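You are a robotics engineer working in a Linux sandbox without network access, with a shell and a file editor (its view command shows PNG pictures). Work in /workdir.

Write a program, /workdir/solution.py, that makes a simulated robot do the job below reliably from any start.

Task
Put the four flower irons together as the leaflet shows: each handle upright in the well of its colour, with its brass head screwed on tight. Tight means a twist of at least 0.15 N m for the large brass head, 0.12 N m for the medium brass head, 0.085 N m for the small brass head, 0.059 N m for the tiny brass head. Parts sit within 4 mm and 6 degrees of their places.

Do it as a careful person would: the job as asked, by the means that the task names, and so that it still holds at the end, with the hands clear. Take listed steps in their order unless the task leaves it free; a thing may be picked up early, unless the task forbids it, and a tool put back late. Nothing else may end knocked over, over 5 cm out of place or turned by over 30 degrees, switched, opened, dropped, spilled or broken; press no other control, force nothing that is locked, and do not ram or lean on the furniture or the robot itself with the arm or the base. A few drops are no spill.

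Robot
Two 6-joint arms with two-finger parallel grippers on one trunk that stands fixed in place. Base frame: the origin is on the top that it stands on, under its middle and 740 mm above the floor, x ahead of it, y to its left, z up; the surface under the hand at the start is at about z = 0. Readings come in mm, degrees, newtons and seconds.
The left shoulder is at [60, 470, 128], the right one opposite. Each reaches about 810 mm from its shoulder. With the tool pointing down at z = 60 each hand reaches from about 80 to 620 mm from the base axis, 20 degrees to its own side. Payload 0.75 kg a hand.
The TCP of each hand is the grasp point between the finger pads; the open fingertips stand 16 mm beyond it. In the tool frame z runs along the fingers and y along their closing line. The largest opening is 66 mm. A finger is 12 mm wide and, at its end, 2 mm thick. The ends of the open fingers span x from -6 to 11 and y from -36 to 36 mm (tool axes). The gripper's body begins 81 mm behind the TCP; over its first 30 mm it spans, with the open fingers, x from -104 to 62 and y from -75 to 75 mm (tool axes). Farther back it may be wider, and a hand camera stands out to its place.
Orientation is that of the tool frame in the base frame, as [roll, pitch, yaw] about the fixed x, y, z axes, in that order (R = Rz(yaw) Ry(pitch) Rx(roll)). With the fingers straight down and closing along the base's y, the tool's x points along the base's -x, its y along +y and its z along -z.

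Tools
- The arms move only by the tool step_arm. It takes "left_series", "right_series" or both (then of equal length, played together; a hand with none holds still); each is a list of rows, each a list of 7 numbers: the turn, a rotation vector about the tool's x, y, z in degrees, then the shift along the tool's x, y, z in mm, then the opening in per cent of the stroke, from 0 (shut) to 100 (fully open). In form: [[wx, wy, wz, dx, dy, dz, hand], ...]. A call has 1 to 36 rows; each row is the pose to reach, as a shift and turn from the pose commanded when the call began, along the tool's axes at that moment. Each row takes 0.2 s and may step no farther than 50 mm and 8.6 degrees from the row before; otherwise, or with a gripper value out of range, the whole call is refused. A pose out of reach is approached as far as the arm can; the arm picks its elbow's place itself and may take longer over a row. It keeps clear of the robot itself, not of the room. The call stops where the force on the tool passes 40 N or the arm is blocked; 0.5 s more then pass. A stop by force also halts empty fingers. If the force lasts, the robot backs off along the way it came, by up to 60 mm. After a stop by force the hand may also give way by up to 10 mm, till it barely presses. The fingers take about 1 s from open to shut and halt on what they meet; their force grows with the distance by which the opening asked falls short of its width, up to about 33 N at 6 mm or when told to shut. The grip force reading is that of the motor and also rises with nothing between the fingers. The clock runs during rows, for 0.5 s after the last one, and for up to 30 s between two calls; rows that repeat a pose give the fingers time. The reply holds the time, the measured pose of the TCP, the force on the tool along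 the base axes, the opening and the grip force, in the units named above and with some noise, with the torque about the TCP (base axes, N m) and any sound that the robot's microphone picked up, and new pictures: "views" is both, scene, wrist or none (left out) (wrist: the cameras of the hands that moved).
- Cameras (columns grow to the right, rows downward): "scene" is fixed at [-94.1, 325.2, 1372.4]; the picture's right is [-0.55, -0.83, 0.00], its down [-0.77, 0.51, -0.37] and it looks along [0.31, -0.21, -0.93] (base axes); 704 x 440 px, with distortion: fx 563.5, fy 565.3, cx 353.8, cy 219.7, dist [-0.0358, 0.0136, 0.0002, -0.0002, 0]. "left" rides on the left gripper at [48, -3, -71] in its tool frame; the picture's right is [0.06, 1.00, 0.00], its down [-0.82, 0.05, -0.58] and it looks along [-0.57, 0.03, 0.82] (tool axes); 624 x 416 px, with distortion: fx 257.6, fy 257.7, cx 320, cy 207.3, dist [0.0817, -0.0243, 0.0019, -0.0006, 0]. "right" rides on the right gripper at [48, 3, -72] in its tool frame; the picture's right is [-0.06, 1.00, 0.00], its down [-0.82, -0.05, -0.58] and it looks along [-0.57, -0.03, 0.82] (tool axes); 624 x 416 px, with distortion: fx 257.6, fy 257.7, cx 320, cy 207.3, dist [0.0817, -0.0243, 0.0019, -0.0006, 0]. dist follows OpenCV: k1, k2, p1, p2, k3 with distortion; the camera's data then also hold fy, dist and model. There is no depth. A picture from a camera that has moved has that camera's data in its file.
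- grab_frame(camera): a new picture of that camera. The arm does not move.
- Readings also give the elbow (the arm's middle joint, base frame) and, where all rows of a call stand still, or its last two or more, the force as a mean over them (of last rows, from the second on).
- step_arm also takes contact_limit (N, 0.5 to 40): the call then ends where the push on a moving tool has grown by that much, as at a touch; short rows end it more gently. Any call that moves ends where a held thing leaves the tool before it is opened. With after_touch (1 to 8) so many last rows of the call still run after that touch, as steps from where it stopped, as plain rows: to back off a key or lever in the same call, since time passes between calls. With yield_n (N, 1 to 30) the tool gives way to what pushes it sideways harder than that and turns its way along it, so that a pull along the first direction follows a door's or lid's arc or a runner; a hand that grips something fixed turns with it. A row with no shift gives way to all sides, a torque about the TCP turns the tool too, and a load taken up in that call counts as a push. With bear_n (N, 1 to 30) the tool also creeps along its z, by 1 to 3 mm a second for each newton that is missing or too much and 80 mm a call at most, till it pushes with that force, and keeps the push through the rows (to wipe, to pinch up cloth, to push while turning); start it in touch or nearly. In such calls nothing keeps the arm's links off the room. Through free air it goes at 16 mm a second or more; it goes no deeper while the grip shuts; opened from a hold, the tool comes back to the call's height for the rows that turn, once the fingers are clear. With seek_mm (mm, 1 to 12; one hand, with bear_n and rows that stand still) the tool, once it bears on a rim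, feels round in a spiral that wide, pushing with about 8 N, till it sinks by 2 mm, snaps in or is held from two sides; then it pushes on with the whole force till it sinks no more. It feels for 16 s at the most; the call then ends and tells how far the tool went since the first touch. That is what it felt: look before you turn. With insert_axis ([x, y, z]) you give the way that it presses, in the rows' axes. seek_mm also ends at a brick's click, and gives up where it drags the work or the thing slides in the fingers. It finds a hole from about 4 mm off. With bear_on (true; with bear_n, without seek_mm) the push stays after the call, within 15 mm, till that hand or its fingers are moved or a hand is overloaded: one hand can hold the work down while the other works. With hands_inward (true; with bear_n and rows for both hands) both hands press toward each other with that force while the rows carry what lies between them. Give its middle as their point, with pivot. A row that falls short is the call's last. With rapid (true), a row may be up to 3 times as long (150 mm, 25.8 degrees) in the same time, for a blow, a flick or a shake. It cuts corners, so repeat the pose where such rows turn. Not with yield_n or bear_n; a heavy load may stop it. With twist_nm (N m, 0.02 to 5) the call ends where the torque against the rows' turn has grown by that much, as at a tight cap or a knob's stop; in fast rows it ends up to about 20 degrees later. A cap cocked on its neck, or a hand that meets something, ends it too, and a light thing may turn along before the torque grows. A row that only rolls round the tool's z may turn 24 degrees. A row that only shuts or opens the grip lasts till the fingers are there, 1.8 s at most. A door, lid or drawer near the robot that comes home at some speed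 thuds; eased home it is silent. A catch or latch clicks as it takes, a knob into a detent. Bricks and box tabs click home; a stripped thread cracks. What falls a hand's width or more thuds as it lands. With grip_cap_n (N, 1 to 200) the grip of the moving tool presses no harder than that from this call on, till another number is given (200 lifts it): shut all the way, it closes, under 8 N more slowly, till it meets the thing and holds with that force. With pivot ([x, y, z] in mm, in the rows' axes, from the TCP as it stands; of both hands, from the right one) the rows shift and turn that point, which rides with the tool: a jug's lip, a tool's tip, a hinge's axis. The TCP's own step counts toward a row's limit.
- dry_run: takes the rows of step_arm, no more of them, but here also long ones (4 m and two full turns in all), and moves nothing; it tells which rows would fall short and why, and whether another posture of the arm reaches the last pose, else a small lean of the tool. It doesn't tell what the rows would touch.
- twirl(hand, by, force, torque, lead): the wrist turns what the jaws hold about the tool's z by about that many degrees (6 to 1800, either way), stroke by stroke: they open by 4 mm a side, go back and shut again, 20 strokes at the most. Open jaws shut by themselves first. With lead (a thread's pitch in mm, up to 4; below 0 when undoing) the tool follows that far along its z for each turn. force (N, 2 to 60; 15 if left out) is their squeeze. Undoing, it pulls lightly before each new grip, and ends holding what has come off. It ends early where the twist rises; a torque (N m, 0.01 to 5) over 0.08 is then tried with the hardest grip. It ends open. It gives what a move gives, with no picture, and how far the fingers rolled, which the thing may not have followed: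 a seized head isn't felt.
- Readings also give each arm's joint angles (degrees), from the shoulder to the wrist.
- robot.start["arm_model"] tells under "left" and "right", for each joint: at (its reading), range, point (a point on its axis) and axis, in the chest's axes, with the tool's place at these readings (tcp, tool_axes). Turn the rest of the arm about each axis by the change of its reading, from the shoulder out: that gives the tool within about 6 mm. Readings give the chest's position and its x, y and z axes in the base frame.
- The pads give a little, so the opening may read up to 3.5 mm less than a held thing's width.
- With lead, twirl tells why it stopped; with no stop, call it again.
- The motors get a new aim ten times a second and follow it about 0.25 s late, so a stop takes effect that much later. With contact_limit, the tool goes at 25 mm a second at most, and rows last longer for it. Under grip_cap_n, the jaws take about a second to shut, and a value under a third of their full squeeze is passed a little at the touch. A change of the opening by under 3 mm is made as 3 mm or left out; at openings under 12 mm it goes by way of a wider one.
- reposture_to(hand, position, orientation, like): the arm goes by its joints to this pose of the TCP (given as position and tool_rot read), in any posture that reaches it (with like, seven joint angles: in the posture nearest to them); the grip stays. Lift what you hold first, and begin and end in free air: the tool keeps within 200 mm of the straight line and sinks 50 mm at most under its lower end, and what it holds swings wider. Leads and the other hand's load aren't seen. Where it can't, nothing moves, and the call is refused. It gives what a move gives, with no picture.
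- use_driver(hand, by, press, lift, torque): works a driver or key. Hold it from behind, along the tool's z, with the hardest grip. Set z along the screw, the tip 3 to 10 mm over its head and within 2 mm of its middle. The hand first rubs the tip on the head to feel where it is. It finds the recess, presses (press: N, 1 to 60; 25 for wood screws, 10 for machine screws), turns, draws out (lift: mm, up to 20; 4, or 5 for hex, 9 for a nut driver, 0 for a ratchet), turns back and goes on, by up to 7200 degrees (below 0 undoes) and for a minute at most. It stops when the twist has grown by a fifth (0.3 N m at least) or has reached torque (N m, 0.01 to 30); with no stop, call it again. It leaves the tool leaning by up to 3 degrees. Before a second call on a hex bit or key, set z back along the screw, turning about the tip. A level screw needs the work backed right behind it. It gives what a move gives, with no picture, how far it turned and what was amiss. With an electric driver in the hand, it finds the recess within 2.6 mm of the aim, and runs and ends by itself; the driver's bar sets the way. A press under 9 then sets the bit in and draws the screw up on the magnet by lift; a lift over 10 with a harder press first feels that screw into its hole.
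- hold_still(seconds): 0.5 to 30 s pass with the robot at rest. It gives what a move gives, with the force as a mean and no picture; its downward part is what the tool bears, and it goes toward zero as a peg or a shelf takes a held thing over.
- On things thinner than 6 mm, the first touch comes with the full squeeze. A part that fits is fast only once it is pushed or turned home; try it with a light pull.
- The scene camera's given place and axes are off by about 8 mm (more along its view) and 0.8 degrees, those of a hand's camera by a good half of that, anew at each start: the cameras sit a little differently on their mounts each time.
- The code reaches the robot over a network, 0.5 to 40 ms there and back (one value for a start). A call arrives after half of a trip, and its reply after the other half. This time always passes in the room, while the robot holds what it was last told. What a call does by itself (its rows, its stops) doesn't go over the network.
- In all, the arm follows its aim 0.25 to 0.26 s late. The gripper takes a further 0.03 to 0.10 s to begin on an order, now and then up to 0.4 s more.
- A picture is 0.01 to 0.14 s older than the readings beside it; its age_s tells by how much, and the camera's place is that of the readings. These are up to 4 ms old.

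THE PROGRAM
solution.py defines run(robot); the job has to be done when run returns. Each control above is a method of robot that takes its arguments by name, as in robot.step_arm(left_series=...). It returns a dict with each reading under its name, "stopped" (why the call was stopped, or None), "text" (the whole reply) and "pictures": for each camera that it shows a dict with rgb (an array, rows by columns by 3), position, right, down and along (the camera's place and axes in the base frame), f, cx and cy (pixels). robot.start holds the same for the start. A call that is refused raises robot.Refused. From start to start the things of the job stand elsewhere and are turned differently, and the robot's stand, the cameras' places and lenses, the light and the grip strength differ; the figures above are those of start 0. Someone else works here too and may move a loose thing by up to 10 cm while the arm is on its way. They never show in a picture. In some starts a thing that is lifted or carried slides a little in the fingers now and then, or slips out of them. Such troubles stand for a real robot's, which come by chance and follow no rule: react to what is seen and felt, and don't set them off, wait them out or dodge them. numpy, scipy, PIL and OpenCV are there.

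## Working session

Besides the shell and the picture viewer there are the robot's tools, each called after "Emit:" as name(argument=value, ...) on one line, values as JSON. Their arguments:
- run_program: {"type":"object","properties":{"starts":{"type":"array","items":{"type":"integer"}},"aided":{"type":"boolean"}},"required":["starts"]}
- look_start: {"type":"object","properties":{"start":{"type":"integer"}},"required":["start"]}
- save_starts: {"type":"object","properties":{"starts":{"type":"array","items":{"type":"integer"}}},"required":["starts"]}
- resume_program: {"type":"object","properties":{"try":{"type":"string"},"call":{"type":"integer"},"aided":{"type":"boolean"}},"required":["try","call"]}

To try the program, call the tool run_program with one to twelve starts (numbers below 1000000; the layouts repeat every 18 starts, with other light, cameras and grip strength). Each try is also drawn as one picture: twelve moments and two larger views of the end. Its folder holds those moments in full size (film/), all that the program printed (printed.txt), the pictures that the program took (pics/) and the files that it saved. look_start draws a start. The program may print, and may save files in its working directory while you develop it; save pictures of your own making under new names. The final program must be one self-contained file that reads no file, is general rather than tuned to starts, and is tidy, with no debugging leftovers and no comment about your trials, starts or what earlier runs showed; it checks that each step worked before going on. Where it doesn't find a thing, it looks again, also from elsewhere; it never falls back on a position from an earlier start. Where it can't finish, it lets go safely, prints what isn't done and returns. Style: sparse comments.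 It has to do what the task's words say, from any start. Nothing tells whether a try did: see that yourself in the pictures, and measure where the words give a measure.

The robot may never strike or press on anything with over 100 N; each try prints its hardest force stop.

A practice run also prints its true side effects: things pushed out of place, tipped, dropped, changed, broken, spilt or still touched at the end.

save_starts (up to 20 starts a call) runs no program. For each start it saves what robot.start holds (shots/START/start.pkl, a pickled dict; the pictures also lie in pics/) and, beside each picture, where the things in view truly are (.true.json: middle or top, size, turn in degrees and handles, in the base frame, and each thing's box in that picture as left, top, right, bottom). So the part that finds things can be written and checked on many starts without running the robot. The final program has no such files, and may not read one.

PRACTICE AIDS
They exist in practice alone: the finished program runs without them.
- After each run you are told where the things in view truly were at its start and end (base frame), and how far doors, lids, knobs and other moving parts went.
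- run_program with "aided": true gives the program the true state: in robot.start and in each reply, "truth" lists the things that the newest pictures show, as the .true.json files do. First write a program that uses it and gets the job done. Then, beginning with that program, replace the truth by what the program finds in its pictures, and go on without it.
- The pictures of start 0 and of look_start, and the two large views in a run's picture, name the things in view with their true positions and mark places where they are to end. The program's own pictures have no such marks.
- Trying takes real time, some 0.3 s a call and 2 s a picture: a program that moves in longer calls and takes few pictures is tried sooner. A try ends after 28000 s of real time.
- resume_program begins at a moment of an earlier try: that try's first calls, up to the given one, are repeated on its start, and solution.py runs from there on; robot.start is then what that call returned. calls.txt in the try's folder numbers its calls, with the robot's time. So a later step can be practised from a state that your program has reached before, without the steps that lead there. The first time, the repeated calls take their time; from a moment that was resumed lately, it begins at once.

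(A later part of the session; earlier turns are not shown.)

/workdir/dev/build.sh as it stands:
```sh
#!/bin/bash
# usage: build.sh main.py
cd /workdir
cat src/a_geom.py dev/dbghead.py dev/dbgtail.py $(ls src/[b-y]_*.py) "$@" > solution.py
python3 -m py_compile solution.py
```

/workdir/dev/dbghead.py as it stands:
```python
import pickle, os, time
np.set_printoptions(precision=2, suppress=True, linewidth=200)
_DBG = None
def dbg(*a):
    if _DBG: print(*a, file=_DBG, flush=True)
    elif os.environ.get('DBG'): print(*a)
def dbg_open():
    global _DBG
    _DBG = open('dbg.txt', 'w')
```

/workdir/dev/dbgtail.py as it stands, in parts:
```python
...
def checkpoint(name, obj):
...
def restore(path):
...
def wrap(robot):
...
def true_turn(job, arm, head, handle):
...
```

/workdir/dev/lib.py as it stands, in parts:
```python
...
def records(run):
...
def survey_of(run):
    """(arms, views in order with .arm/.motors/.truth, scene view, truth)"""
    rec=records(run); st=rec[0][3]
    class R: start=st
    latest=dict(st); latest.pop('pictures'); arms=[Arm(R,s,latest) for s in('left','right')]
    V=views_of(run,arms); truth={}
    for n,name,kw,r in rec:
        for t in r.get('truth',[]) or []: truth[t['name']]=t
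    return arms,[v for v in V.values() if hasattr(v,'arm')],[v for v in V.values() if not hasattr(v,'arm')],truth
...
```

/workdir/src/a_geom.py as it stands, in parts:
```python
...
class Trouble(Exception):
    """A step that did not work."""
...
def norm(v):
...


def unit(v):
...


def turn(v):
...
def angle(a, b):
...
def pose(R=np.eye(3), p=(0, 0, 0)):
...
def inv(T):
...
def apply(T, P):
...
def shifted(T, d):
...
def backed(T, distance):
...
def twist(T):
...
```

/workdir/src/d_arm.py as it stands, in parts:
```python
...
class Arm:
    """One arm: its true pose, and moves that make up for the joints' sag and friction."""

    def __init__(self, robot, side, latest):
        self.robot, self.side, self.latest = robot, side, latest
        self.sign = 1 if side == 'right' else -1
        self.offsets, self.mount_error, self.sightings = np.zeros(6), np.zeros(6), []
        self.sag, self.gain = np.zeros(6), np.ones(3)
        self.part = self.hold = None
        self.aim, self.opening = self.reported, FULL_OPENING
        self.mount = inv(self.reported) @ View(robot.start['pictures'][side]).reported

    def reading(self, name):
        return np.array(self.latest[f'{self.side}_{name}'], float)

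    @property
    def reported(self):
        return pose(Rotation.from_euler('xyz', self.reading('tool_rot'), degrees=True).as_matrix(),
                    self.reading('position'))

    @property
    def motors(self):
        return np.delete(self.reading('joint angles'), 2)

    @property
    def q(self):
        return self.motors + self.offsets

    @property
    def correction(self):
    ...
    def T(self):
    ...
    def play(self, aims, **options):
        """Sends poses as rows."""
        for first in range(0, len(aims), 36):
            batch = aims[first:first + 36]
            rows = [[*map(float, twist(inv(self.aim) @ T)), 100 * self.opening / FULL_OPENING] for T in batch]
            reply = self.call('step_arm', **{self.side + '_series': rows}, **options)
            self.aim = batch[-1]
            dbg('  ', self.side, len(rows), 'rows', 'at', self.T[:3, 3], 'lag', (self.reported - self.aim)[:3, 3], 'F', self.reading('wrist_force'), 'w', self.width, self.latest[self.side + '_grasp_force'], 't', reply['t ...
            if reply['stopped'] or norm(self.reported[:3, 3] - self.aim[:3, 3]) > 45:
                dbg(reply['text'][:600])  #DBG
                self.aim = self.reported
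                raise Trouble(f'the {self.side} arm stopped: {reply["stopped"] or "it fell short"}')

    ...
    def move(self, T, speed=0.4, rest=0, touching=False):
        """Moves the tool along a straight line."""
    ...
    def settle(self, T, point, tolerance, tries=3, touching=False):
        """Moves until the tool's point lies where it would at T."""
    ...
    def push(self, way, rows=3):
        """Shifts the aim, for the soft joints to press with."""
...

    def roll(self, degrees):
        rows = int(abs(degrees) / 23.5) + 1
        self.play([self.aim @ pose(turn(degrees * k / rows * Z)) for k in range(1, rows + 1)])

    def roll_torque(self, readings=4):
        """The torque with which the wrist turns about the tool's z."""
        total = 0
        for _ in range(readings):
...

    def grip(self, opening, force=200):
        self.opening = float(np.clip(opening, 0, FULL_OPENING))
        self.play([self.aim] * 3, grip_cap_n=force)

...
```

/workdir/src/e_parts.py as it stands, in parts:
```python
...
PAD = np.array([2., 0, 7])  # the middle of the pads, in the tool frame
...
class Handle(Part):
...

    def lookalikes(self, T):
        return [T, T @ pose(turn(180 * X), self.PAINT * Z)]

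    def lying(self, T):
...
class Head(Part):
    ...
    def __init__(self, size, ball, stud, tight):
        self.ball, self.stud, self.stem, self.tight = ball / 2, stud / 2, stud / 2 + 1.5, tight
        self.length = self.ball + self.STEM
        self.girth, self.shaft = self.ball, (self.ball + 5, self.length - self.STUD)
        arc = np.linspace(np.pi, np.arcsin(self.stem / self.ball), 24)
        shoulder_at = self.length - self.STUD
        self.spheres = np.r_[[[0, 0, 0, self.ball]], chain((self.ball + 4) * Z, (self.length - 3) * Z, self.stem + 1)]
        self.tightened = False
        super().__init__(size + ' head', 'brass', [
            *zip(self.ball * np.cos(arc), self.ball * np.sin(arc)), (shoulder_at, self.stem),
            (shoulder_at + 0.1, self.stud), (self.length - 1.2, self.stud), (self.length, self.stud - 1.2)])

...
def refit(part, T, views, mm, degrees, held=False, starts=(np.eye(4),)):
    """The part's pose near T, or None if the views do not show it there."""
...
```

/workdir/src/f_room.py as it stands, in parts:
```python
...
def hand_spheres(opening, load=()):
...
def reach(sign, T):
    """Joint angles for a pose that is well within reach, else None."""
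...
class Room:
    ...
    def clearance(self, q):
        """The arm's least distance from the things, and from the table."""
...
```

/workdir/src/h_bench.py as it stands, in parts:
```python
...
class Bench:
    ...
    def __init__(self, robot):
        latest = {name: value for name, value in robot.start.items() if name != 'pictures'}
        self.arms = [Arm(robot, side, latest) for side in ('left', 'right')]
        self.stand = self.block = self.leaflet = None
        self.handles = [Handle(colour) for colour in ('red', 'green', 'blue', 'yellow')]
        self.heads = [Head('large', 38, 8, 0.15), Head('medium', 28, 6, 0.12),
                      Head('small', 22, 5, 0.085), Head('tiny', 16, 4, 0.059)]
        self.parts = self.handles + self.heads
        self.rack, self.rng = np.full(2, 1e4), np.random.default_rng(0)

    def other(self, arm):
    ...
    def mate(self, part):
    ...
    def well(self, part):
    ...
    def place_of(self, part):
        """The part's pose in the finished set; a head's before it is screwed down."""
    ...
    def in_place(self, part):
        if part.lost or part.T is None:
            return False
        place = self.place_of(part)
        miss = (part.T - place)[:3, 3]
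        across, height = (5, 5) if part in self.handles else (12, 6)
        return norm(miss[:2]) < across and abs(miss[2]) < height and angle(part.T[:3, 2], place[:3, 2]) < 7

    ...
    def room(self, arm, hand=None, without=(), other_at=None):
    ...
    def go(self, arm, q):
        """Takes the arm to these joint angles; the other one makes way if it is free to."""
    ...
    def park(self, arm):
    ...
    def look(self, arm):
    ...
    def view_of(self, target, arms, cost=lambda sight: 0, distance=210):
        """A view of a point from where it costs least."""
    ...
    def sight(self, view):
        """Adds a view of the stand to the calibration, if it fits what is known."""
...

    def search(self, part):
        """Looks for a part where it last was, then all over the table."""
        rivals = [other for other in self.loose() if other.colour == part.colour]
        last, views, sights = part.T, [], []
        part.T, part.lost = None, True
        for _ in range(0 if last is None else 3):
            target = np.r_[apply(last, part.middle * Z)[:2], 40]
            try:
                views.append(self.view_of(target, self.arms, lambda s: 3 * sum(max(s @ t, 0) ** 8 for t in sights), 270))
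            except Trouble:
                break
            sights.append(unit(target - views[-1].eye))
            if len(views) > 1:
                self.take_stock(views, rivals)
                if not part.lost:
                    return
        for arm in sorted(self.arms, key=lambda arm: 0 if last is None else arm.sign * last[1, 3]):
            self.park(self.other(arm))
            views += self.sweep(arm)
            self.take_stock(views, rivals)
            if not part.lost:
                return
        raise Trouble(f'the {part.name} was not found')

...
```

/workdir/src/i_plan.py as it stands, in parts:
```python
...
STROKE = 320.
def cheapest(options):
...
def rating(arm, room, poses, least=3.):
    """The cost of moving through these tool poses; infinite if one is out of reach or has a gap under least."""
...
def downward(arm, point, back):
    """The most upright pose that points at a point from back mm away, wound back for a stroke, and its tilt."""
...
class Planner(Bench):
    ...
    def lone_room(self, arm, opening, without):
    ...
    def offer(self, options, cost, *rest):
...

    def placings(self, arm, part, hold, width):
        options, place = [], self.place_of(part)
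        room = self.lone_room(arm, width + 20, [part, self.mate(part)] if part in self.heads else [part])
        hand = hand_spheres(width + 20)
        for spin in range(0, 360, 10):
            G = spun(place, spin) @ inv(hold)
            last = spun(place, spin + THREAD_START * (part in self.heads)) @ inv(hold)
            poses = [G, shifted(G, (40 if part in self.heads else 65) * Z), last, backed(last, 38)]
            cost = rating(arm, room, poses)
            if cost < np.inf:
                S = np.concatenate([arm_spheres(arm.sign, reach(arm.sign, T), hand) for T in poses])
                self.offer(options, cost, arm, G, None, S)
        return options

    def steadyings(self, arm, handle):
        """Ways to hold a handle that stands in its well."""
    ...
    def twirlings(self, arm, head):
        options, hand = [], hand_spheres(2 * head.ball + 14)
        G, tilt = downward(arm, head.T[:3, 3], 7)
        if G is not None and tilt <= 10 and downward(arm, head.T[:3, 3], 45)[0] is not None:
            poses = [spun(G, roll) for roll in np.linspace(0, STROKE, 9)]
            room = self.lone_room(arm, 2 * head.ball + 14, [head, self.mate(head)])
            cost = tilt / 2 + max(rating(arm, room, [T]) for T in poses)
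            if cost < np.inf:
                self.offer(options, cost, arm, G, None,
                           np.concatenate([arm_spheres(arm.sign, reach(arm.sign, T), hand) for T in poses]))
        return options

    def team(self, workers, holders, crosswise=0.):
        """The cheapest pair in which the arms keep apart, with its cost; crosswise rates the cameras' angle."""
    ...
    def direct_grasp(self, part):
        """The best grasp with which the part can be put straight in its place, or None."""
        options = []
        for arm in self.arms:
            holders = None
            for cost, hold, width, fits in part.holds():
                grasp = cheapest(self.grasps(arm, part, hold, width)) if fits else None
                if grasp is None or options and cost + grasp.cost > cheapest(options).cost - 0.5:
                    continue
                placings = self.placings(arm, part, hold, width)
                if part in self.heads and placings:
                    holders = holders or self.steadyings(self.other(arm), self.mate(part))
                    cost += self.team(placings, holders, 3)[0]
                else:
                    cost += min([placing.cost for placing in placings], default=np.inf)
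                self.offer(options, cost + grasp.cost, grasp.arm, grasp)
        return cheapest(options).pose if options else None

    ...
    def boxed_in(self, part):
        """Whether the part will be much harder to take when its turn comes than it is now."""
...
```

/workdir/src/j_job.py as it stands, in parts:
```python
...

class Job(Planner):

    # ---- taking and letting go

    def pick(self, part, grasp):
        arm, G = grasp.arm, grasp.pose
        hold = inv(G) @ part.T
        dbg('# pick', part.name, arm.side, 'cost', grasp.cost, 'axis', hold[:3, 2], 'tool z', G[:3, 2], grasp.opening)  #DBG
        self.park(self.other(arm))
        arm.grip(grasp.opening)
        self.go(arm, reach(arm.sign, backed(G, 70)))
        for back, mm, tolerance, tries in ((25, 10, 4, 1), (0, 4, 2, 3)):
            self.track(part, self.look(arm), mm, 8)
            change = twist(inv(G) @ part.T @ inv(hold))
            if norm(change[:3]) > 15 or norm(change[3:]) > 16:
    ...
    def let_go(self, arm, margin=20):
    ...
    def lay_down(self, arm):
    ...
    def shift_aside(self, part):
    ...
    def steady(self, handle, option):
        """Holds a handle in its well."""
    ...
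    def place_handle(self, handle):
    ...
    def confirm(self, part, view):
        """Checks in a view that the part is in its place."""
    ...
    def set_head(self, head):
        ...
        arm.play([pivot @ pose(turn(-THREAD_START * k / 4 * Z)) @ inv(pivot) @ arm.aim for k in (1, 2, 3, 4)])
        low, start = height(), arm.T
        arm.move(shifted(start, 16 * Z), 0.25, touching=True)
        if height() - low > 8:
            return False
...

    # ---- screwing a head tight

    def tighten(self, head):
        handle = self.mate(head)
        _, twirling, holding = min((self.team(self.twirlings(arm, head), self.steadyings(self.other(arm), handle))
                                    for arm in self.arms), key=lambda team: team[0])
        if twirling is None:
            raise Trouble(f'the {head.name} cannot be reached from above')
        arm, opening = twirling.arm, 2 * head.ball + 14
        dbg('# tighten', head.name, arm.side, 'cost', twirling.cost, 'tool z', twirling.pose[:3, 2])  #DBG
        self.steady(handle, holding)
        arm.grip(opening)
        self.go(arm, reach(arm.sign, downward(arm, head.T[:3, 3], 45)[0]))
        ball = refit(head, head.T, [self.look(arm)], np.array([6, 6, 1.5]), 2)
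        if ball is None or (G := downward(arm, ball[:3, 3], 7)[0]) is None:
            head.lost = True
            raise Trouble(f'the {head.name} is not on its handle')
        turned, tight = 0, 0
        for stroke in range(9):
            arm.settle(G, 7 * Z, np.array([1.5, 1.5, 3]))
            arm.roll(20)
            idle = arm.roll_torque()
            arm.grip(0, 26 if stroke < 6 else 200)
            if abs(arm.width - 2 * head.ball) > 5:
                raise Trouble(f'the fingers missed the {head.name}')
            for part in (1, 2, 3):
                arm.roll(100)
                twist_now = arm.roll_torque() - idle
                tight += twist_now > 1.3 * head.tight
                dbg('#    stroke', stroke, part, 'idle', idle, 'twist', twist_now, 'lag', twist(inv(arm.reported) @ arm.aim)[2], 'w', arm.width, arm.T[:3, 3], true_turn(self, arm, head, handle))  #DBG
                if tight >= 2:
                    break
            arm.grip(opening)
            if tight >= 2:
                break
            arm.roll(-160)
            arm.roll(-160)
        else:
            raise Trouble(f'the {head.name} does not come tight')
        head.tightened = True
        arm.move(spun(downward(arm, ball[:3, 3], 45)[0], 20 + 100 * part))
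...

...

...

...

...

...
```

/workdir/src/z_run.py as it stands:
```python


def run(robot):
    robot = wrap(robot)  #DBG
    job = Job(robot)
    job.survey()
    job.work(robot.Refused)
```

View /workdir/runs/026_start0/film.png

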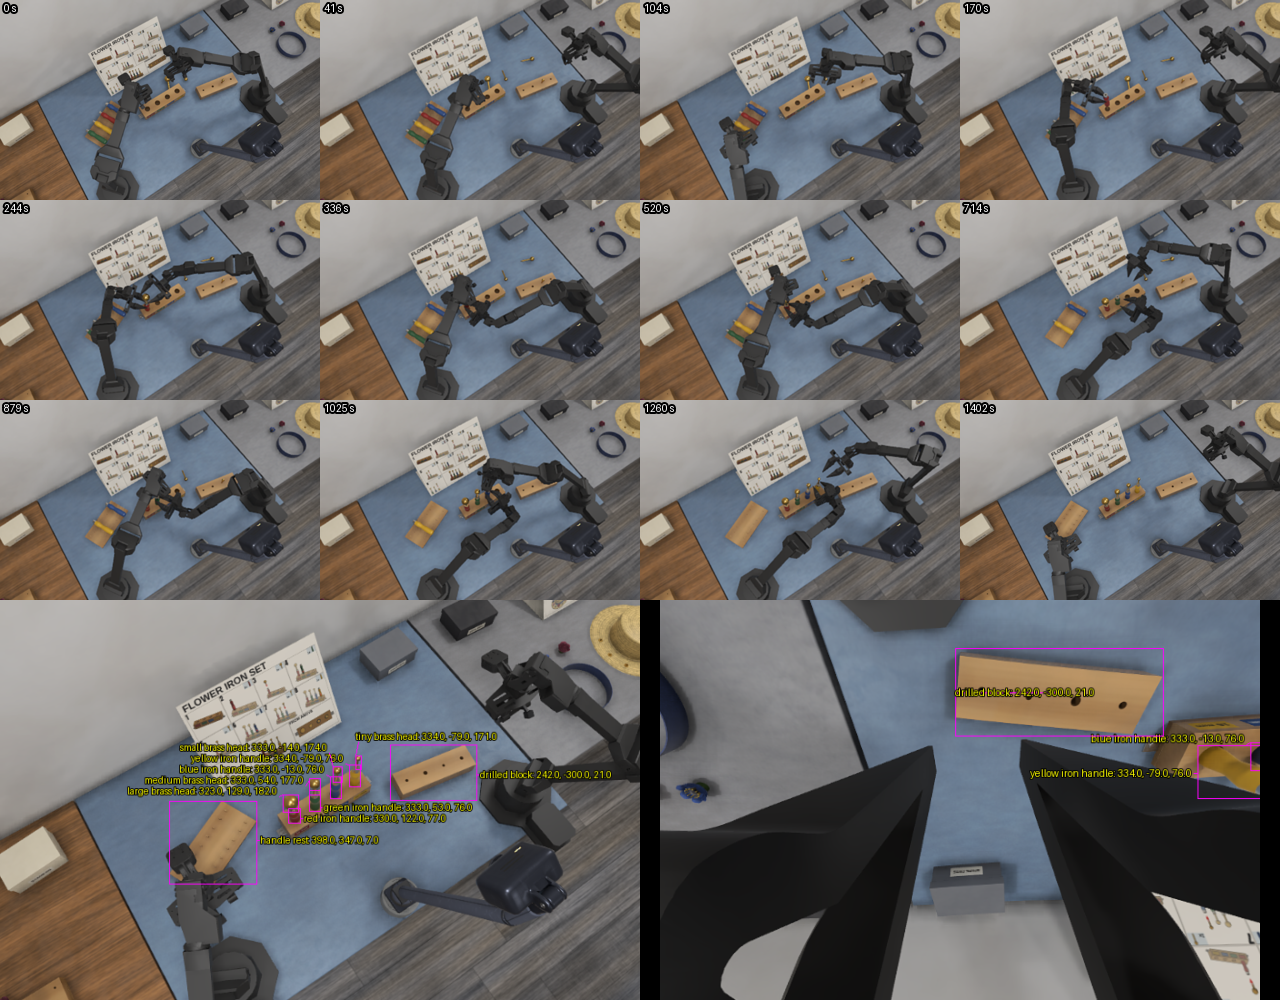

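```bash
cd /workdir; export OMP_NUM_THREADS=1; cat > /tmp/t1.py <<'E'
exec(open('/workdir/dev/lib.py').read())
rec=records('runs/026_start0')
def tq(r,side):
    R=Rotation.from_euler('xyz',r[side+'_tool_rot'],degrees=True).as_matrix()
    return -np.array(r[side+'_ft_torque'])@R[:,2]
for side,a,b in (('left',226,248),('left',600,633),('right',795,829),('right',1005,1039)):
    line=[]
    for n,name,kw,r in rec:
        if a<=n<=b and name!='grab_frame':
            if name=='step_arm':
                rows=kw.get(side+'_series')
                if rows is None: continue
                print(' '.join(line)); line=['%d roll %.0f open %.0f: %.3f |'%(n,rows[-1][2],rows[-1][6],tq(r,side))]
            else: line.append('%.3f'%tq(r,side))
    print(' '.join(line)); print()
for n,name,kw,r in rec:
    if name!='grab_frame' and ('sound' in r.get('text','').lower() or 'crack' in r.get('text','') or 'heard' in r.get('text','')): print(n, [l for l in r['text'].split('\n') if 'sound' in l.lower() or 'heard' in l or 'crack' in l])
print([r for n,name,kw,r in rec if n==248][0]['text'][-1500:])
print(rec[5][3].keys())
E
python3 /tmp/t1.py
```

```text
226 roll -160 open 79: -0.067 |
227 roll -160 open 79: -0.076 |
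228 roll -0 open 79: -0.116 |
229 roll -0 open 79: -0.053 |
230 roll 20 open 79: 0.057 | 0.061 0.062 0.030 0.070
235 roll 0 open 0: -0.002 |
236 roll 100 open 0: 0.104 | 0.089 0.104 0.106 0.106
242 roll 100 open 0: 0.564 | 0.465 0.433 0.413 0.373
248 roll 100 open 0: -0.054 |

0.096
602 roll 0 open 64: 0.075 |
603 roll -160 open 64: -0.066 |
604 roll -160 open 64: -0.082 |
605 roll -0 open 64: -0.078 |
606 roll 20 open 64: 0.057 | 0.058 0.059 0.059 0.081
611 roll 0 open 0: 0.115 |
612 roll 100 open 0: 0.108 | 0.065 0.094 0.085 0.074
618 roll 100 open 0: 0.352 | 0.334 0.383 0.342 0.324
624 roll 100 open 0: 0.405 | 0.355 0.376 0.355 0.315
630 roll 0 open 64: 0.063 |
631 roll -1 open 64: 0.041 |

0.096
797 roll 0 open 55: -0.001 |
798 roll -160 open 55: -0.048 |
799 roll -160 open 55: -0.042 |
800 roll 0 open 55: 0.077 |
801 roll 0 open 55: 0.093 |
802 roll 20 open 55: 0.061 | 0.093 0.083 0.072 0.072
807 roll 0 open 0: 0.041 |
808 roll 100 open 0: 0.064 | 0.083 0.102 0.091 0.080
814 roll 100 open 0: 0.258 | 0.307 0.229 0.258 0.238
820 roll 100 open 0: 0.294 | 0.266 0.274 0.233 0.214
826 roll 0 open 55: 0.029 |
827 roll 1 open 55: -0.005 |


1006 roll 0 open 45: 0.071 |
1007 roll -160 open 45: -0.080 |
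1008 roll -160 open 45: -0.059 |
1009 roll -0 open 45: -0.072 |
1010 roll 1 open 45: 0.058 |
1011 roll -0 open 45: 0.000 |
1012 roll 20 open 45: 0.072 | 0.082 0.082 0.072 0.093
1017 roll 0 open 0: 0.007 |
1018 roll 100 open 0: 0.106 | 0.084 0.134 0.084 0.063
1024 roll 100 open 0: 0.183 | 0.183 0.182 0.163 0.123
1030 roll 100 open 0: 0.189 | 0.201 0.181 0.171 0.141
1036 roll 0 open 45: 0.058 |
1037 roll 0 open 45: 0.129 |

t: 381.5
left_position: [353.3, 125.3, 220.4]
left_tool_rot: [-179.1, -4.1, -2.6]
left_wrist_force: [2.1, 0.2, -1.9]
left_ft_torque: [-0.07, -0.04, -0.06]
left_width: 9.0
left_grasp_force: 2.2
left_joint angles: [51.2, 17.4, 0.0, 68.2, -3.7, 92.3, -131.7]
left_elbow: [152.0, 355.9, 397.1]
right_position: [330.9, 124.9, 114.1]
right_tool_rot: [-170.3, 76.7, -148.0]
right_wrist_force: [1.2, 3.5, 0.6]
right_ft_torque: [0.07, -0.03, -0.03]
right_width: 23.8
right_grasp_force: 33.2
right_joint angles: [80.1, 46.8, 0.0, 68.9, -91.2, 55.8, 110.0]
right_elbow: [104.0, -214.1, 290.0]
left joints allow a turn about the tool's z of: [40.0, -300.0]
chest position: [-0.2, -0.0, 127.9]
chest axes: [[1.0, 0.0, 0.0], [0.0, 1.0, 0.0], [0.0, 0.0, 1.0]]
stopped in row 5 (left hand): the held thing left the tool; the commanded pose is now the measured one
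dict_keys(['stopped', 'text', 't', 'left_position', 'left_tool_rot', 'left_wrist_force', 'left_mean force', 'left_ft_torque', 'left_width', 'left_grasp_force', 'left_joint angles', 'left_elbow', 'right_position', 'right_tool_rot', 'right_wrist_force', 'right_mean force', 'right_ft_torque', 'right_width', 'right_grasp_force', 'right_joint angles', 'right_elbow', "left joints allow a turn about the tool's z of", 'chest position', 'chest axes', 'truth', 'pictures'])
```

```bash
cd /workdir; cat dev/tplan.py; python3 - <<'E'
import re
p='src/j_job.py'; s=open(p).read()
a=s.index("    # ---- screwing a head tight"); 
new='''    # ---- screwing a head tight

    def tighten(self, head):
        handle = self.mate(head)
        _, twirling, holding = min((self.team(self.twirlings(arm, head), self.steadyings(self.other(arm), handle))
                                    for arm in self.arms), key=lambda team: team[0])
        if twirling is None:
            raise Trouble(f'the {head.name} cannot be reached from above')
        arm, opening = twirling.arm, twirling.opening
        dbg('# tighten', head.name, arm.side, 'cost', twirling.cost, 'tool z', twirling.pose[:3, 2])  #DBG
        self.steady(handle, holding)
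        arm.grip(opening)
        self.go(arm, reach(arm.sign, downward(arm, head.T[:3, 3], 45)[0]))
        ball = refit(head, head.T, [self.look(arm)], np.array([6, 6, 1.5]), 2)
        if ball is None or (G := downward(arm, ball[:3, 3], 7)[0]) is None:
            head.lost = True
            raise Trouble(f'the {head.name} is not on its handle')
        # The squeeze is so light that the fingers slip on the ball before the handle slips in the other hand.
        squeeze, idle = min(26, 330 / head.ball), []
        for _ in range(9):
            arm.settle(G, 7 * Z, np.array([1.5, 1.5, 3]))
            idle += [arm.roll(degrees) for degrees in (10, 3, 3, 3)]
            arm.grip(0, squeeze)
            if abs(arm.width - 2 * head.ball) > 5:
                raise Trouble(f'the fingers missed the {head.name}')
            head.twist = self.stroke(arm, head, np.mean(idle))
            dbg('#    stroke idle', np.mean(idle), 'twist', head.twist, 'w', arm.width, arm.T[:3, 3], true_turn(self, arm, head, handle))  #DBG
            arm.grip(opening)
            if head.tightened:
                break
            squeeze *= 1.3 if head.twist else 1
            arm.roll(twist(inv(arm.T) @ G)[2] if arm.sign * arm.q[5] < 0 else -arm.sign * arm.q[5] - STROKE / 2)
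        else:
            raise Trouble(f'the {head.name} does not come tight')
        arm.move(backed(arm.T, 38))
        self.let_go(holding.arm)

    def stroke(self, arm, head, idle):
        """Turns the head until it resists or the wrist is wound up. Returns the twist that it bears."""
        while arm.sign * arm.q[5] < STROKE / 2 - 12:
            felt = arm.roll(min(47, STROKE / 2 - 6 - arm.sign * arm.q[5])) - idle
            dbg('       felt', felt)  #DBG
            if felt > 0.8 * head.tight:
                felt = np.mean([arm.roll(1.5) for _ in range(5)]) - idle
                dbg('#      checked', felt)  #DBG
                if felt > 0.8 * head.tight:
                    return felt
        return 0.

    def inspect(self, handle):
        """Looks at a finished iron, and sets it upright if it leans in its well."""
        head, place = self.mate(handle), self.place_of(handle)
        for _ in range(3):
            view = self.view_of(apply(place, 120 * Z), self.arms, lambda sight: 3 * abs(sight[2]) + 2 * abs(sight[1]), 230)
            self.confirm(handle, view)
            self.confirm(head, view)
            lean = angle(head.T[:3, 3] - handle.T[:3, 3], Z)
            dbg('# lean', handle.name, lean)  #DBG
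            if lean < 2.5:
                break
            self.park(view.arm)
            holding = cheapest(option for arm in self.arms for option in self.steadyings(arm, handle))
            self.steady(handle, holding)
            holding.arm.settle(holding.pose, PAD, 1.5, touching=True)
            holding.arm.push(-4 * Z)
            self.let_go(holding.arm)
        head.inspected = True

    # ---- the whole job

    def free_hands(self):
        """Lets go of whatever the hands hold, without dropping it, and parks them."""
        for arm in sorted(self.arms, key=lambda arm: arm.part in self.handles):
            if arm.part is not None and not arm.anchored and arm.width < 3:
                arm.part.T, arm.part.lost = shifted(arm.T @ arm.hold, -arm.T[2, 3] * Z), True
                arm.part = None
            if arm.part is not None and not arm.anchored:
                self.lay_down(arm)
            elif arm.anchored or (self.room(arm).clearance(arm.q) < [12, 40]).any():
                self.let_go(arm, 18)
        for arm in self.arms:
            self.park(arm)

    def next_step(self, handle):
        """Does the next step for one iron. Returns False when there is none."""
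        head = self.mate(handle)
        checkpoint('step', self)  #DBG
        if handle.lost:
            self.search(handle)
        elif not self.in_place(handle):
            self.place_handle(handle)
        elif head.lost:
            self.search(head)
        elif not self.in_place(head):
            head.twist, head.inspected = 0., False
            self.set_head(head)
        elif not head.tightened:
            self.tighten(head)
        elif not head.inspected:
            self.inspect(handle)
        else:
            return False
        return True

    def assemble(self, handle):
        for _ in range(12):
            if not self.next_step(handle):
                return

    def make_room(self):
        for head in self.heads:
            if not head.lost and self.boxed_in(head):
                self.shift_aside(head)

    def persist(self, tries, task, *arguments):
        """Repeats a task until it works, and frees the hands after each failure. Returns whether it worked."""
        for failures in range(tries):
            self.restless = 0.4 * failures
            try:
                if self.upset:
                    self.free_hands()
                self.upset = False
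                task(*arguments)
                return True
            except self.mishaps as mishap:
                self.upset = True
                print('Trouble:', mishap)
                dbg('# TROUBLE', mishap)  #DBG
        return False

    def work(self):
        self.persist(3, self.make_room)
        for handle in self.handles:
            self.persist(8, self.assemble, handle)
        self.persist(3, self.free_hands)
        self.report()

    def report(self):
        for handle, head in zip(self.handles, self.heads):
            if not self.in_place(handle):
                print(f'Not done: the {handle.name} is not in its well.')
            elif not self.in_place(head):
                print(f'Not done: the {head.name} is not on the {handle.name}.')
            elif not head.tightened:
                print(f'Not done: the {head.name} is not tight.')
            else:
                print(f'The {head.name} is on the {handle.name}, tightened with {head.twist:.2f} N m.')
'''
s=s[:a]+new
s=s.replace('''class Job(Planner):

''','''class Job(Planner):

    def __init__(self, robot):
        super().__init__(robot)
        self.mishaps, self.upset = (Trouble, robot.Refused), False

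''')
open(p,'w').write(s)

p='src/e_parts.py'; s=open(p).read()
s=s.replace("        self.tightened = False\n","        self.twist, self.inspected = 0., False\n")
s=s.replace('''    def lookalikes(self, T):
        return [T]
''','''    @property
    def tightened(self):
        return self.twist > 1.3 * self.tight

    def lookalikes(self, T):
        return [T]
''')
open(p,'w').write(s)

p='src/i_plan.py'; s=open(p).read()
s=s.replace('''        options, hand = [], hand_spheres(2 * head.ball + 14)
''','''        options, opening = [], 2 * head.ball + 14
        hand = hand_spheres(opening)
''').replace("room = self.lone_room(arm, 2 * head.ball + 14, [head, self.mate(head)])","room = self.lone_room(arm, opening, [head, self.mate(head)])").replace('''                self.offer(options, cost, arm, G, None,
                           np.concatenate''','''                self.offer(options, cost, arm, G, opening,
                           np.concatenate''')
open(p,'w').write(s)

p='src/d_arm.py'; s=open(p).read()
a=s.index("    def roll(self, degrees):"); b=s.index("    def grip(self")
s=s[:a]+'''    def roll(self, degrees):
        """Turns the tool about its z. Returns the torque with which the wrist turns it then."""
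        rows = int(abs(degrees) / 23.6) + 1
        self.play([self.aim @ spin_z(degrees * k / rows) for k in range(1, rows + 1)])
        return -self.reading('ft_torque') @ self.reported[:3, 2]

'''.replace("spin_z(degrees * k / rows)","pose(turn(degrees * k / rows * Z))")+s[b:]
s=s.replace('''                self.aim = self.reported
                raise''','''                for arm in self.pair if reply['stopped'] else [self]:
                    arm.aim = arm.reported
                raise''')
s=s.replace('''    def __init__(self, robot, side, latest):
        self.robot, self.side, self.latest = robot, side, latest
''','''    def __init__(self, robot, side, latest, pair):
        self.robot, self.side, self.latest, self.pair = robot, side, latest, pair
''')
open(p,'w').write(s)
p='src/h_bench.py'; s=open(p).read()
s=s.replace("        self.arms = [Arm(robot, side, latest) for side in ('left', 'right')]\n","        self.arms = []\n        self.arms += [Arm(robot, side, latest, self.arms) for side in ('left', 'right')]\n")
open(p,'w').write(s)
p='dev/lib.py'; s=open(p).read()
s=s.replace("Arm(R,s,latest)","Arm(R,s,latest,[])")
open(p,'w').write(s)
E
grep -n "joint angles" runs/026_start0/dbg.txt | head -3
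```

```text
exec(open('/workdir/dev/lib.py').read())
import sys
def bench_of(r):
    arms,V,D=dataset(SURVEYS[r]); J=Job.__new__(Job); J.arms=arms; J.stand=D['stand']; J.block=None
    J.handles=[Handle(c) for c in('red','green','blue','yellow')]; J.heads=[Head('large', 38, 8, .15),Head('medium', 28, 6, .12),Head('small', 22, 5, .085),Head('tiny', 16, 4, .059)]
    J.parts=J.handles+J.heads; J.rng=np.random.default_rng(0); J.leaflet=find_leaflet(V); J.take_stock(V,J.parts)
    J.rack=np.mean([apply(h.T,66*Z)[:2] for h in J.handles],0)
    for p in J.heads:
        if p.T is None: print('not found',p.name); p.T=D['parts'][p.name.split()[0]+'0']; p.lost=False
    for a in arms: a.robot=None
    return J
def cached(r):
    f='/tmp/bench_%d.pkl'%r
    if not os.path.exists(f):
        J=bench_of(r); pickle.dump((J.arms,J.stand,J.block,J.leaflet,J.rack,[p.T for p in J.parts]),open(f,'wb'))
    J=Job.__new__(Job); J.handles=[Handle(c) for c in('red','green','blue','yellow')]; J.heads=[Head('large', 38, 8, .15),Head('medium', 28, 6, .12),Head('small', 22, 5, .085),Head('tiny', 16, 4, .059)]
    J.parts=J.handles+J.heads; J.rng=np.random.default_rng(0)
    J.arms,J.stand,J.block,J.leaflet,J.rack,Ts=pickle.load(open(f,'rb'))
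    for p,T in zip(J.parts,Ts): p.T=T; p.lost=False
    return J
def slant(hold): return np.degrees(np.arctan2(-hold[0,2],hold[2,2]))
def plan(J,r):
    for p in J.heads:
        if J.boxed_in(p):
            g=J.any_grasp(p); g.arm.part,g.arm.hold,p.T=p,inv(g.pose)@p.T,None; p.T=J.free_spot(g.arm)@g.arm.hold; g.arm.part=None
            print(r,'ASIDE',p.name,g.arm.side,'%.1f'%g.cost,g.arm.hold[:3,2],g.opening,'t%.0f'%np.degrees(np.arcsin(g.pose[2,1])),'to',p.T[:2,3].round())
    for H,h in zip(J.handles,J.heads):
        line='%2d %s'%(r,H.name[0]); t0=time.time()
        for p in (H,h):
            g=J.direct_grasp(p)
            if g is None:
                g=J.any_grasp(p); line+=' | RELOC '+('NONE' if g is None else '%s %.1f'%(g.arm.side[0],g.cost))
                if g is None: p.T=J.place_of(p); continue
                g.arm.part,g.arm.hold,p.T=p,inv(g.pose)@p.T,None; line+=' ax %s'%g.arm.hold[:3,2]
                try: p.T=J.free_spot(g.arm)@g.arm.hold
                except Trouble: line+=' NOSPOT'; p.T=J.place_of(p); g.arm.part=None; continue
                g.arm.part=None; line+=' to %s'%p.T[:2,3].round(); g=J.direct_grasp(p)
                if g is None: line+=' STILL NONE'; p.T=J.place_of(p); continue
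            hold=inv(g.pose)@p.T; line+=' | %s %.1f a%.0f o%.0f t%.0f'%(g.arm.side[0],g.cost,slant(hold),g.opening,np.degrees(np.arcsin(g.pose[2,1])))
            P=J.placings(g.arm,p,hold,2*p.radius(p.middle))
            if p is H: b=cheapest(P); line+=' az%.0f c%.1f'%(azimuth(b.pose[:,2]),b.cost)
            else:
                c,a,b=J.team(P,J.steadyings(J.other(g.arm),H),3)
                line+=' NOTEAM' if a is None else ' az%.0f/%.0f p%.0f c%.1f'%(azimuth(a.pose[:,2]),azimuth(b.pose[:,2]),angle(b.pose[:3,2],-Z),c)
            p.T=J.place_of(p)
        c,a,b=min((J.team(J.twirlings(arm,h),J.steadyings(J.other(arm),H)) for arm in J.arms),key=lambda t:t[0])
        line+=' | NOTWIRL' if a is None else ' | %s tilt%.0f az%.0f p%.0f c%.1f'%(a.arm.side[0],angle(a.pose[:3,2],-Z),azimuth(b.pose[:,2]),angle(b.pose[:3,2],-Z),c)
        print(line,'| %.0fs'%(time.time()-t0),flush=True)
if __name__=='__main__':
    for r in map(int,sys.argv[1:]): plan(cached(r),r)
381:left_joint angles: [51.2, 17.4, 0.0, 68.2, -3.7, 92.3, -131.7]
389:right_joint angles: [80.1, 46.8, 0.0, 68.9, -91.2, 55.8, 110.0]
432:left_joint angles: [52.8, 18.2, 0.0, 67.0, -3.0, 90.8, 4.6]
```

```bash
cd /workdir; python3 - <<'E'
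p='src/j_job.py'; s=open(p).read()
s=s.replace('''            arm.roll(twist(inv(arm.T) @ G)[2] if arm.sign * arm.q[5] < 0 else -arm.sign * arm.q[5] - STROKE / 2)
''','''            for share in (0.5, 1):
                arm.roll(-share * (STROKE / 2 + arm.wound))
''')
s=s.replace("while arm.sign * arm.q[5] < STROKE / 2 - 12:","while arm.wound < STROKE / 2 - 12:").replace("STROKE / 2 - 6 - arm.sign * arm.q[5]","STROKE / 2 - 6 - arm.wound")
a=s.index("    def inspect(self, handle):"); b=s.index("    # ---- the whole job")
s=s[:a]+'''    def inspect(self, handle):
        """Looks at a finished iron, and sets it upright if it leans in its well."""
        head = self.mate(handle)
        for tries_left in (2, 1, 0):
            lean = self.lean_of(head, self.view_of(head.T[:3, 3], self.arms, lambda sight: 4 * sight[2], 150))
            dbg('# lean', handle.name, lean)  #DBG
            if norm(lean) < 8 or not tries_left:
                break
            holding = cheapest(option for arm in self.arms for option in self.steadyings(arm, handle))
            if holding is None:
                raise Trouble(f'the {handle.name} cannot be reached')
            self.steady(handle, holding)
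            holding.arm.settle(holding.pose, PAD, 1.5, touching=True)
            self.let_go(holding.arm)
        head.inspected = True

    def lean_of(self, head, view):
        """How far the ball of a head on its handle is from the well's axis, seen from above."""
        place = shifted(self.place_of(head), -2 * head.tightened * Z)
        seen = refit(head, place, [view], np.array([10, 10, 1.5]), 3)
        if seen is None:
            head.lost = True
            raise Trouble(f'the {head.name} is not on its handle')
        return (seen - place)[:3, 3] * [1, 1, 0]

'''+s[b:]
s=s.replace('''        ball = refit(head, head.T, [self.look(arm)], np.array([6, 6, 1.5]), 2)
        if ball is None or (G := downward(arm, ball[:3, 3], 7)[0]) is None:
            head.lost = True
            raise Trouble(f'the {head.name} is not on its handle')
''','''        G = downward(arm, self.place_of(head)[:3, 3] + self.lean_of(head, self.look(arm)), 7)[0]
        if G is None:
            raise Trouble(f'the {head.name} cannot be reached from above')
''')
s=s.replace('''        for handle in self.handles:
            self.persist(8, self.assemble, handle)
''','''        for handle in self.handles:
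            self.persist(8, self.assemble, handle)
        for handle, head in zip(self.handles[:-1], self.heads):
            head.inspected = False
            self.persist(3, self.assemble, handle)
''')
open(p,'w').write(s)
p='src/d_arm.py'; s=open(p).read()
s=s.replace('''    @property
    def correction(self):''','''    @property
    def wound(self):
        """How far the wrist is rolled in the way that tightens."""
        return self.sign * self.q[5]

    @property
    def correction(self):''')
open(p,'w').write(s)
p='src/h_bench.py'; s=open(p).read()
s=s.replace("(5, 5) if part in self.handles else (12, 6)","(5, 5) if part in self.handles else (22, 6)")
s=s.replace('''        part.T, part.lost = None, True
        for _ in range(0 if''','''        if last is not None and norm((last - self.place_of(part))[:2, 3]) < 30 and self.seen_in_place(part):
            return
        part.T, part.lost = None, True
        for _ in range(0 if''')
s=s.replace('''    def search(self, part):''','''    def seen_in_place(self, part):
        """Whether two views from different sides show the part in its place."""
        place, views = self.place_of(part), []
        part.T, target = place, apply(place, (30 if part in self.heads else 90) * Z)
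        for _ in range(2):
            views.append(self.view_of(target, self.arms, lambda sight: 3 * sum(
                abs(sight @ unit(target - view.eye)) for view in views) - sight[2]))
        part.T = refit(part, place, views, 6, 4)
        part.lost = False
        part.lost = not self.in_place(part)
        return not part.lost

    def search(self, part):''')
open(p,'w').write(s)
E
cat > /tmp/r1.py <<'E'


def run(robot):
    robot = wrap(robot)
    job = restore('/workdir/runs/026_start0/ck_step_132.pkl')
    job.mishaps, job.upset = (Trouble, robot.Refused), False
    for a in job.arms: a.pair = job.arms
    for h in job.heads: h.__dict__.pop('tightened', None); h.twist = 0.; h.inspected = False
    job.persist(2, job.assemble, job.handles[0])
    job.free_hands()
    job.report()
E
dev/build.sh /tmp/r1.py
```

```text
(no output)
```

Emit:
resume_program(try="026_start0", call=132, aided=true)

```text
start 0: the program ran to its end; ended at 354 s after 86 calls; force stops 0; side effects: none; picture: runs/027_start0/film.png
truly, at the start (base frame, mm): red iron handle middle [411.0, 320.0, 22.0], turned -64.0 degrees; green iron handle middle [359.0, 428.0, 22.0], turned -64.0 degrees; blue iron handle middle [437.0, 266.0, 22.0], turned -64.0 degrees; yellow iron handle middle [385.0, 374.0, 22.0], turned -64.0 degrees; large brass head middle [412.0, -74.0, 13.0], turned 155.0 degrees; medium brass head middle [416.0, -367.0, 10.0], turned 67.0 degrees; small brass head middle [407.0, -187.0, 8.0], turned -17.0 degrees; tiny brass head middle [237.0, -330.0, 45.0], turned -100.0 degrees; drilled block middle [242.0, -300.0, 21.0], turned -100.0 degrees; leaflet middle [627.0, 37.0, 133.0], turned -89.0 degrees; handle rest middle [398.0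, 347.0, 7.0], turned -64.0 degrees
truly, at the end (base frame, mm): red iron handle middle [332.0, 119.0, 76.0], turned 132.0 degrees; green iron handle middle [359.0, 428.0, 22.0], turned -64.0 degrees; blue iron handle middle [437.0, 266.0, 22.0], turned -64.0 degrees; yellow iron handle middle [385.0, 374.0, 22.0], turned -64.0 degrees; large brass head middle [332.0, 119.0, 182.0], turned -80.0 degrees; medium brass head middle [416.0, -367.0, 10.0], turned 67.0 degrees; small brass head middle [407.0, -187.0, 8.0], turned -17.0 degrees; tiny brass head middle [237.0, -330.0, 45.0], turned -100.0 degrees; drilled block middle [242.0, -300.0, 21.0], turned -100.0 degrees; handle rest middle [398.0, 347.0, 7.0], turned -64.0 degrees
The large head is on the red handle, tightened with 0.29 N m.
Not done: the green handle is not in its well.
Not done: the blue handle is not in its well.
Not done: the yellow handle is not in its well.
```

```bash
cd /workdir; grep '^#\|felt' runs/027_start0/dbg.txt | cut -c1-200 | awk '/felt/{printf "%.2f ", $2; next} {print}'; tail -22 runs/027_start0/dbg.txt | cut -c1-150
```

```text
# tighten large head left cost 0.8515120724135188 tool z [-0.  0. -1.]
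# steady red handle right cost 1.211668740929937 tool z [ 0.91  0.33 -0.26]
0.03 0.03 0.03 0.06 0.07 0.07 0.09 #    stroke idle 0.057684567921042144 twist 0.0 w 37.2 [342.55 122.98 221.06] TRUE head [335.0, 122.0, 185.0] -16.0 1 handle [334.0, 120.0, 76.0] 145.0 1
0.05 0.05 0.04 0.04 0.04 0.06 0.07 #    stroke idle 0.0544039503666363 twist 0.0 w 37.2 [341.97 123.36 222.85] TRUE head [334.0, 123.0, 184.0] 49.0 1 handle [334.0, 120.0, 76.0] 145.0 1
0.06 0.03 0.05 0.03 0.04 0.07 0.08 #    stroke idle 0.05818970750536311 twist 0.0 w 37.2 [341.44 124.57 221.19] TRUE head [335.0, 123.0, 183.0] 114.0 2 handle [333.0, 120.0, 76.0] 145.0 2
0.06 0.03 0.04 0.24 #      checked 0.29229575962595244
#    stroke idle 0.06171708869931489 twist 0.29229575962595244 w 37.2 [341.48 121.78 222.72] TRUE head [333.0, 119.0, 182.0] -81.0 0 handle [333.0, 119.0, 76.0] 132.0 0
# lean red handle [-1.23  0.79 -0.  ]
   left 2 rows at [341.45 122.24 222.51] lag [1.09 1.76 0.21] F [-2.1  0.7  0.8] w 37.2 15.1 t 333.7  
       felt 0.24015045042116687
   left 1 rows at [341.48 121.88 222.72] lag [1.09 1.36 0.41] F [-2.1  1.3  0.1] w 37.2 14.7 t 334.4  
   left 1 rows at [341.48 121.78 222.72] lag [1.09 1.26 0.41] F [-1.   0.2 -0.2] w 37.2 15.0 t 335.1  
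   left 1 rows at [341.48 121.78 222.72] lag [1.09 1.26 0.41] F [-1.5  0.4 -0.3] w 37.2 15.0 t 335.8  
   left 1 rows at [341.48 121.78 222.72] lag [1.09 1.26 0.41] F [-1.4  1.4 -1.2] w 37.2 15.0 t 336.5  
   left 1 rows at [341.48 121.78 222.72] lag [1.09 1.26 0.41] F [-0.8  0.1  0.5] w 37.2 14.5 t 337.2  
#      checked 0.29229575962595244
   [call 210 picture {'camera': 'left'}]
#    stroke idle 0.06171708869931489 twist 0.29229575962595244 w 37.2 [341.48 121.78 222.72] TRUE head [333.0, 119.0, 182.0] -81.0 0 handle [333.0, 11
   left 3 rows at [341.48 121.69 222.72] lag [1.09 1.16 0.41] F [-1.   1.8 -0.2] w 52.4 0.0 t 338.6  {'grip_cap_n': 200}
   left 3 rows at [338.99 124.52 260.53] lag [-0.86  3.31 -0.58] F [-3.8  5.4 -3.8] w 52.4 0.0 t 339.7  
   right 3 rows at [339.81 117.59 110.35] lag [ 1.43 -0.84  1.17] F [-1.5 -4.6  1.5] w 45.1 0.1 t 341.2  {'grip_cap_n': 200}
   right 3 rows at [306.54 106.51 114.77] lag [  3.28   0.72 -10.63] F [ 2.2  8.3 -2.1] w 45.1 0.2 t 342.3  
=== checkpoint step call 214
   left 9 rows at [321.26 101.14 283.63] lag [1.18 0.18 2.1 ] F [-3.7  6.2 -4.4] w 52.4 0.0 t 344.8  
   [call 216 picture {'camera': 'left'}]
      refit large head 10 shift [-1.23  0.79 -3.4 ] axis [-0.28 -0.37  0.  ] 28 0.78
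# lean red handle [-1.23  0.79 -0.  ]
=== checkpoint step call 216
   left 21 rows at [196.28 402.44 296.64] lag [ 0.78  0.82 -0.16] F [ 2.2 -0.3  3.4] w 52.4 0.0 t 349.6  
   right 20 rows at [ 191.94 -403.39  301.66] lag [-2.83 -2.72 -0.03] F [1.5 1.8 2.9] w 45.1 0.1 t 354.2  
```

```bash
cd /workdir; export OMP_NUM_THREADS=1; python3 - <<'E'
p='src/j_job.py'; s=open(p).read()
s=s.replace("min(26, 330 / head.ball)","min(26, 280 / head.ball)")
open(p,'w').write(s)
p='src/i_plan.py'; s=open(p).read()
s=s.replace("def placings(self, arm, part, hold, width):","def placings(self, arm, part, hold, width, least=0.):").replace("            cost = rating(arm, room, poses)\n","            cost = rating(arm, room, poses, least)\n").replace("placings = self.placings(arm, part, hold, width)","placings = self.placings(arm, part, hold, width, 3)")
open(p,'w').write(s)
E
ls /tmp/bench_*; (timeout 550 python3 dev/tplan.py 3 4 5 > /tmp/p1.txt 2>&1 &) ; timeout 550 python3 dev/tplan.py 6 7 8 > /tmp/p2.txt 2>&1; sleep 5; cat /tmp/p1.txt /tmp/p2.txt | cut -c1-220
```

```text
/tmp/bench_0.pkl
/tmp/bench_1.pkl
/tmp/bench_10.pkl
/tmp/bench_11.pkl
/tmp/bench_12.pkl
/tmp/bench_13.pkl
/tmp/bench_14.pkl
/tmp/bench_15.pkl
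/tmp/bench_16.pkl
/tmp/bench_17.pkl
/tmp/bench_2.pkl
/tmp/bench_3.pkl
/tmp/bench_4.pkl
/tmp/bench_5.pkl
/tmp/bench_6.pkl
/tmp/bench_7.pkl
/tmp/bench_8.pkl
/tmp/bench_9.pkl
3 ASIDE small head left 3.6 [-0.98  0.    0.17] 35.0 t8 to [150. 220.]
 3 r | l 1.2 a105 o43 t0 az-10 c1.6 | r 0.8 a65 o60 t1 az130/-140 p75 c2.7 | l tilt0 az140 p75 c3.0 | 4s
 3 g | l 1.2 a105 o43 t-0 az-20 c2.4 | r 0.5 a80 o50 t-0 az120/20 p75 c4.2 | l tilt0 az140 p75 c3.5 | 3s
 3 b | l 1.9 a97 o43 t-16 az-146 c6.3 | l 0.5 a80 o44 t2 az2/100 p68 c4.2 | r tilt0 az-20 p75 c4.7 | 3s
 3 y | l 0.5 a120 o43 t-0 az-10 c2.0 | r 0.8 a20 o38 t0 az106/-20 p75 c3.5 | r tilt0 az-20 p75 c4.4 | 3s
 4 r | l 1.3 a105 o43 t0 az-120 c1.4 | r 1.4 a80 o60 t-8 az118/20 p75 c3.0 | l tilt0 az20 p75 c2.8 | 3s
 4 g | l 1.3 a105 o43 t-0 az20 c1.5 | r 0.7 a80 o50 t0 az120/20 p75 c3.7 | l tilt0 az130 p75 c3.8 | 3s
 4 b | l 1.1 a105 o43 t-0 az10 c1.5 | r 1.0 a80 o44 t-0 az120/10 p75 c3.7 | r tilt0 az10 p75 c4.1 | 3s
 4 y | l 0.5 a105 o43 t-0 az-10 c1.8 | r 1.2 a65 o38 t-0 az100/0 p75 c3.4 | r tilt0 az0 p75 c3.6 | 4s
5 ASIDE large head right 3.6 [-0.98 -0.    0.17] 33.0 t1 to [ 400. -385.]
 5 r | l 1.3 a105 o43 t-0 az-130 c1.4 | r 0.3 a80 o60 t-0 az140/-130 p75 c2.8 | l tilt0 az130 p75 c3.1 | 3s
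 5 g | l 1.2 a105 o43 t-0 az-20 c2.4 | r 4.5 a95 o41 t-16 az136/20 p68 c4.4 | l tilt0 az130 p75 c3.6 | 3s
 5 b | l 1.0 a120 o43 t-0 az10 c1.5 | r 0.5 a80 o44 t-0 az110/0 p68 c4.3 | r tilt0 az-20 p75 c4.8 | 3s
 5 y | l 0.5 a120 o43 t0 az-10 c2.0 | r 0.8 a20 o38 t-0 az108/-20 p75 c3.5 | r tilt0 az-20 p75 c4.3 | 4s
6 ASIDE small head left 3.3 [-0.94 -0.3   0.17] 44.0 t-1 to [150. 220.]
 6 r | l 1.2 a105 o43 t-0 az-140 c1.3 | r 0.8 a80 o60 t0 az120/-140 p75 c2.8 | l tilt0 az40 p75 c3.2 | 3s
 6 g | l 1.2 a105 o43 t-0 az-0 c1.6 | r 3.7 a95 o50 t-0 az120/0 p75 c4.9 | l tilt0 az40 p75 c3.9 | 3s
 6 b | l 0.7 a120 o43 t0 az30 c1.3 | l 0.5 a80 o44 t0 az30/130 p75 c4.3 | l tilt0 az130 p75 c3.4 | 3s
 6 y | l 0.7 a120 o43 t0 az10 c1.3 | r 1.1 a65 o38 t0 az126/20 p68 c4.2 | r tilt0 az-20 p75 c4.4 | 5s
 7 r | l 1.2 a105 o43 t-0 az-10 c1.5 | r 1.8 a80 o60 t-8 az128/-140 p75 c2.8 | l tilt0 az140 p75 c2.9 | 4s
 7 g | l 1.4 a120 o43 t0 az30 c1.7 | r 1.5 a95 o50 t-1 az100/-160 p75 c5.5 | l tilt0 az140 p75 c3.4 | 3s
 7 b | l 10.1 a120 o41 t-40 az-20 c2.6 | r 4.2 a65 o35 t-8 az128/-20 p60 c7.6 | l tilt10 az140 p75 c8.4 | 2s
 7 y | l 0.5 a120 o43 t0 az-20 c3.2 | r 0.8 a20 o38 t0 az144/-20 p60 c6.4 | r tilt0 az-20 p60 c7.9 | 4s
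8 ASIDE large head right 3.1 [-0.98  0.    0.17] 33.0 t1 to [ 350. -275.]
 8 r | l 1.2 a105 o43 t-0 az-140 c1.4 | r 0.5 a80 o60 t0 az130/-140 p75 c2.7 | l tilt0 az130 p75 c3.1 | 3s
 8 g | l 1.2 a105 o43 t0 az-20 c2.4 | r 3.9 a80 o41 t7 az122/20 p75 c4.3 | l tilt0 az20 p75 c3.7 | 3s
 8 b | l 1.2 a120 o43 t-0 az0 c1.5 | r 0.5 a80 o44 t0 az110/0 p68 c4.4 | r tilt0 az-20 p75 c5.2 | 3s
 8 y | l 0.5 a120 o43 t0 az-10 c2.0 | r 0.8 a20 o38 t-0 az112/-20 p75 c3.5 | r tilt0 az-20 p75 c4.3 | 4s
```

```bash
cd /workdir; python3 - <<'E'
p='src/j_job.py'; s=open(p).read()
a=s.index("    def work(self):"); b=s.index("    def report(self):")
s=s[:a]+'''    def work(self):
        if self.persist(3, self.survey):
            self.persist(3, self.make_room)
            for handle in self.handles:
                self.persist(8, self.assemble, handle)
            for handle, head in zip(self.handles[:-1], self.heads):
                head.inspected = False
                self.persist(3, self.assemble, handle)
        self.persist(3, self.free_hands)
        self.report()

'''+s[b:]
s=s.replace("            dbg('#    stroke idle', np.mean(idle), 'twist', head.twist, 'w', arm.width, arm.T[:3, 3], true_turn(self, arm, head, handle))  #DBG",
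"            dbg('#    stroke idle %.3f twist %.3f' % (np.mean(idle), head.twist), 'w', arm.width, arm.T[:3, 3], true_turn(self, arm, head, handle) if head.twist else '')  #DBG")
open(p,'w').write(s)
open('src/z_run.py','w').write('''

def run(robot):
    robot = wrap(robot)  #DBG
    Job(robot).work()
''')
E
dev/build.sh src/z_run.py
```

```text
(no output)
```

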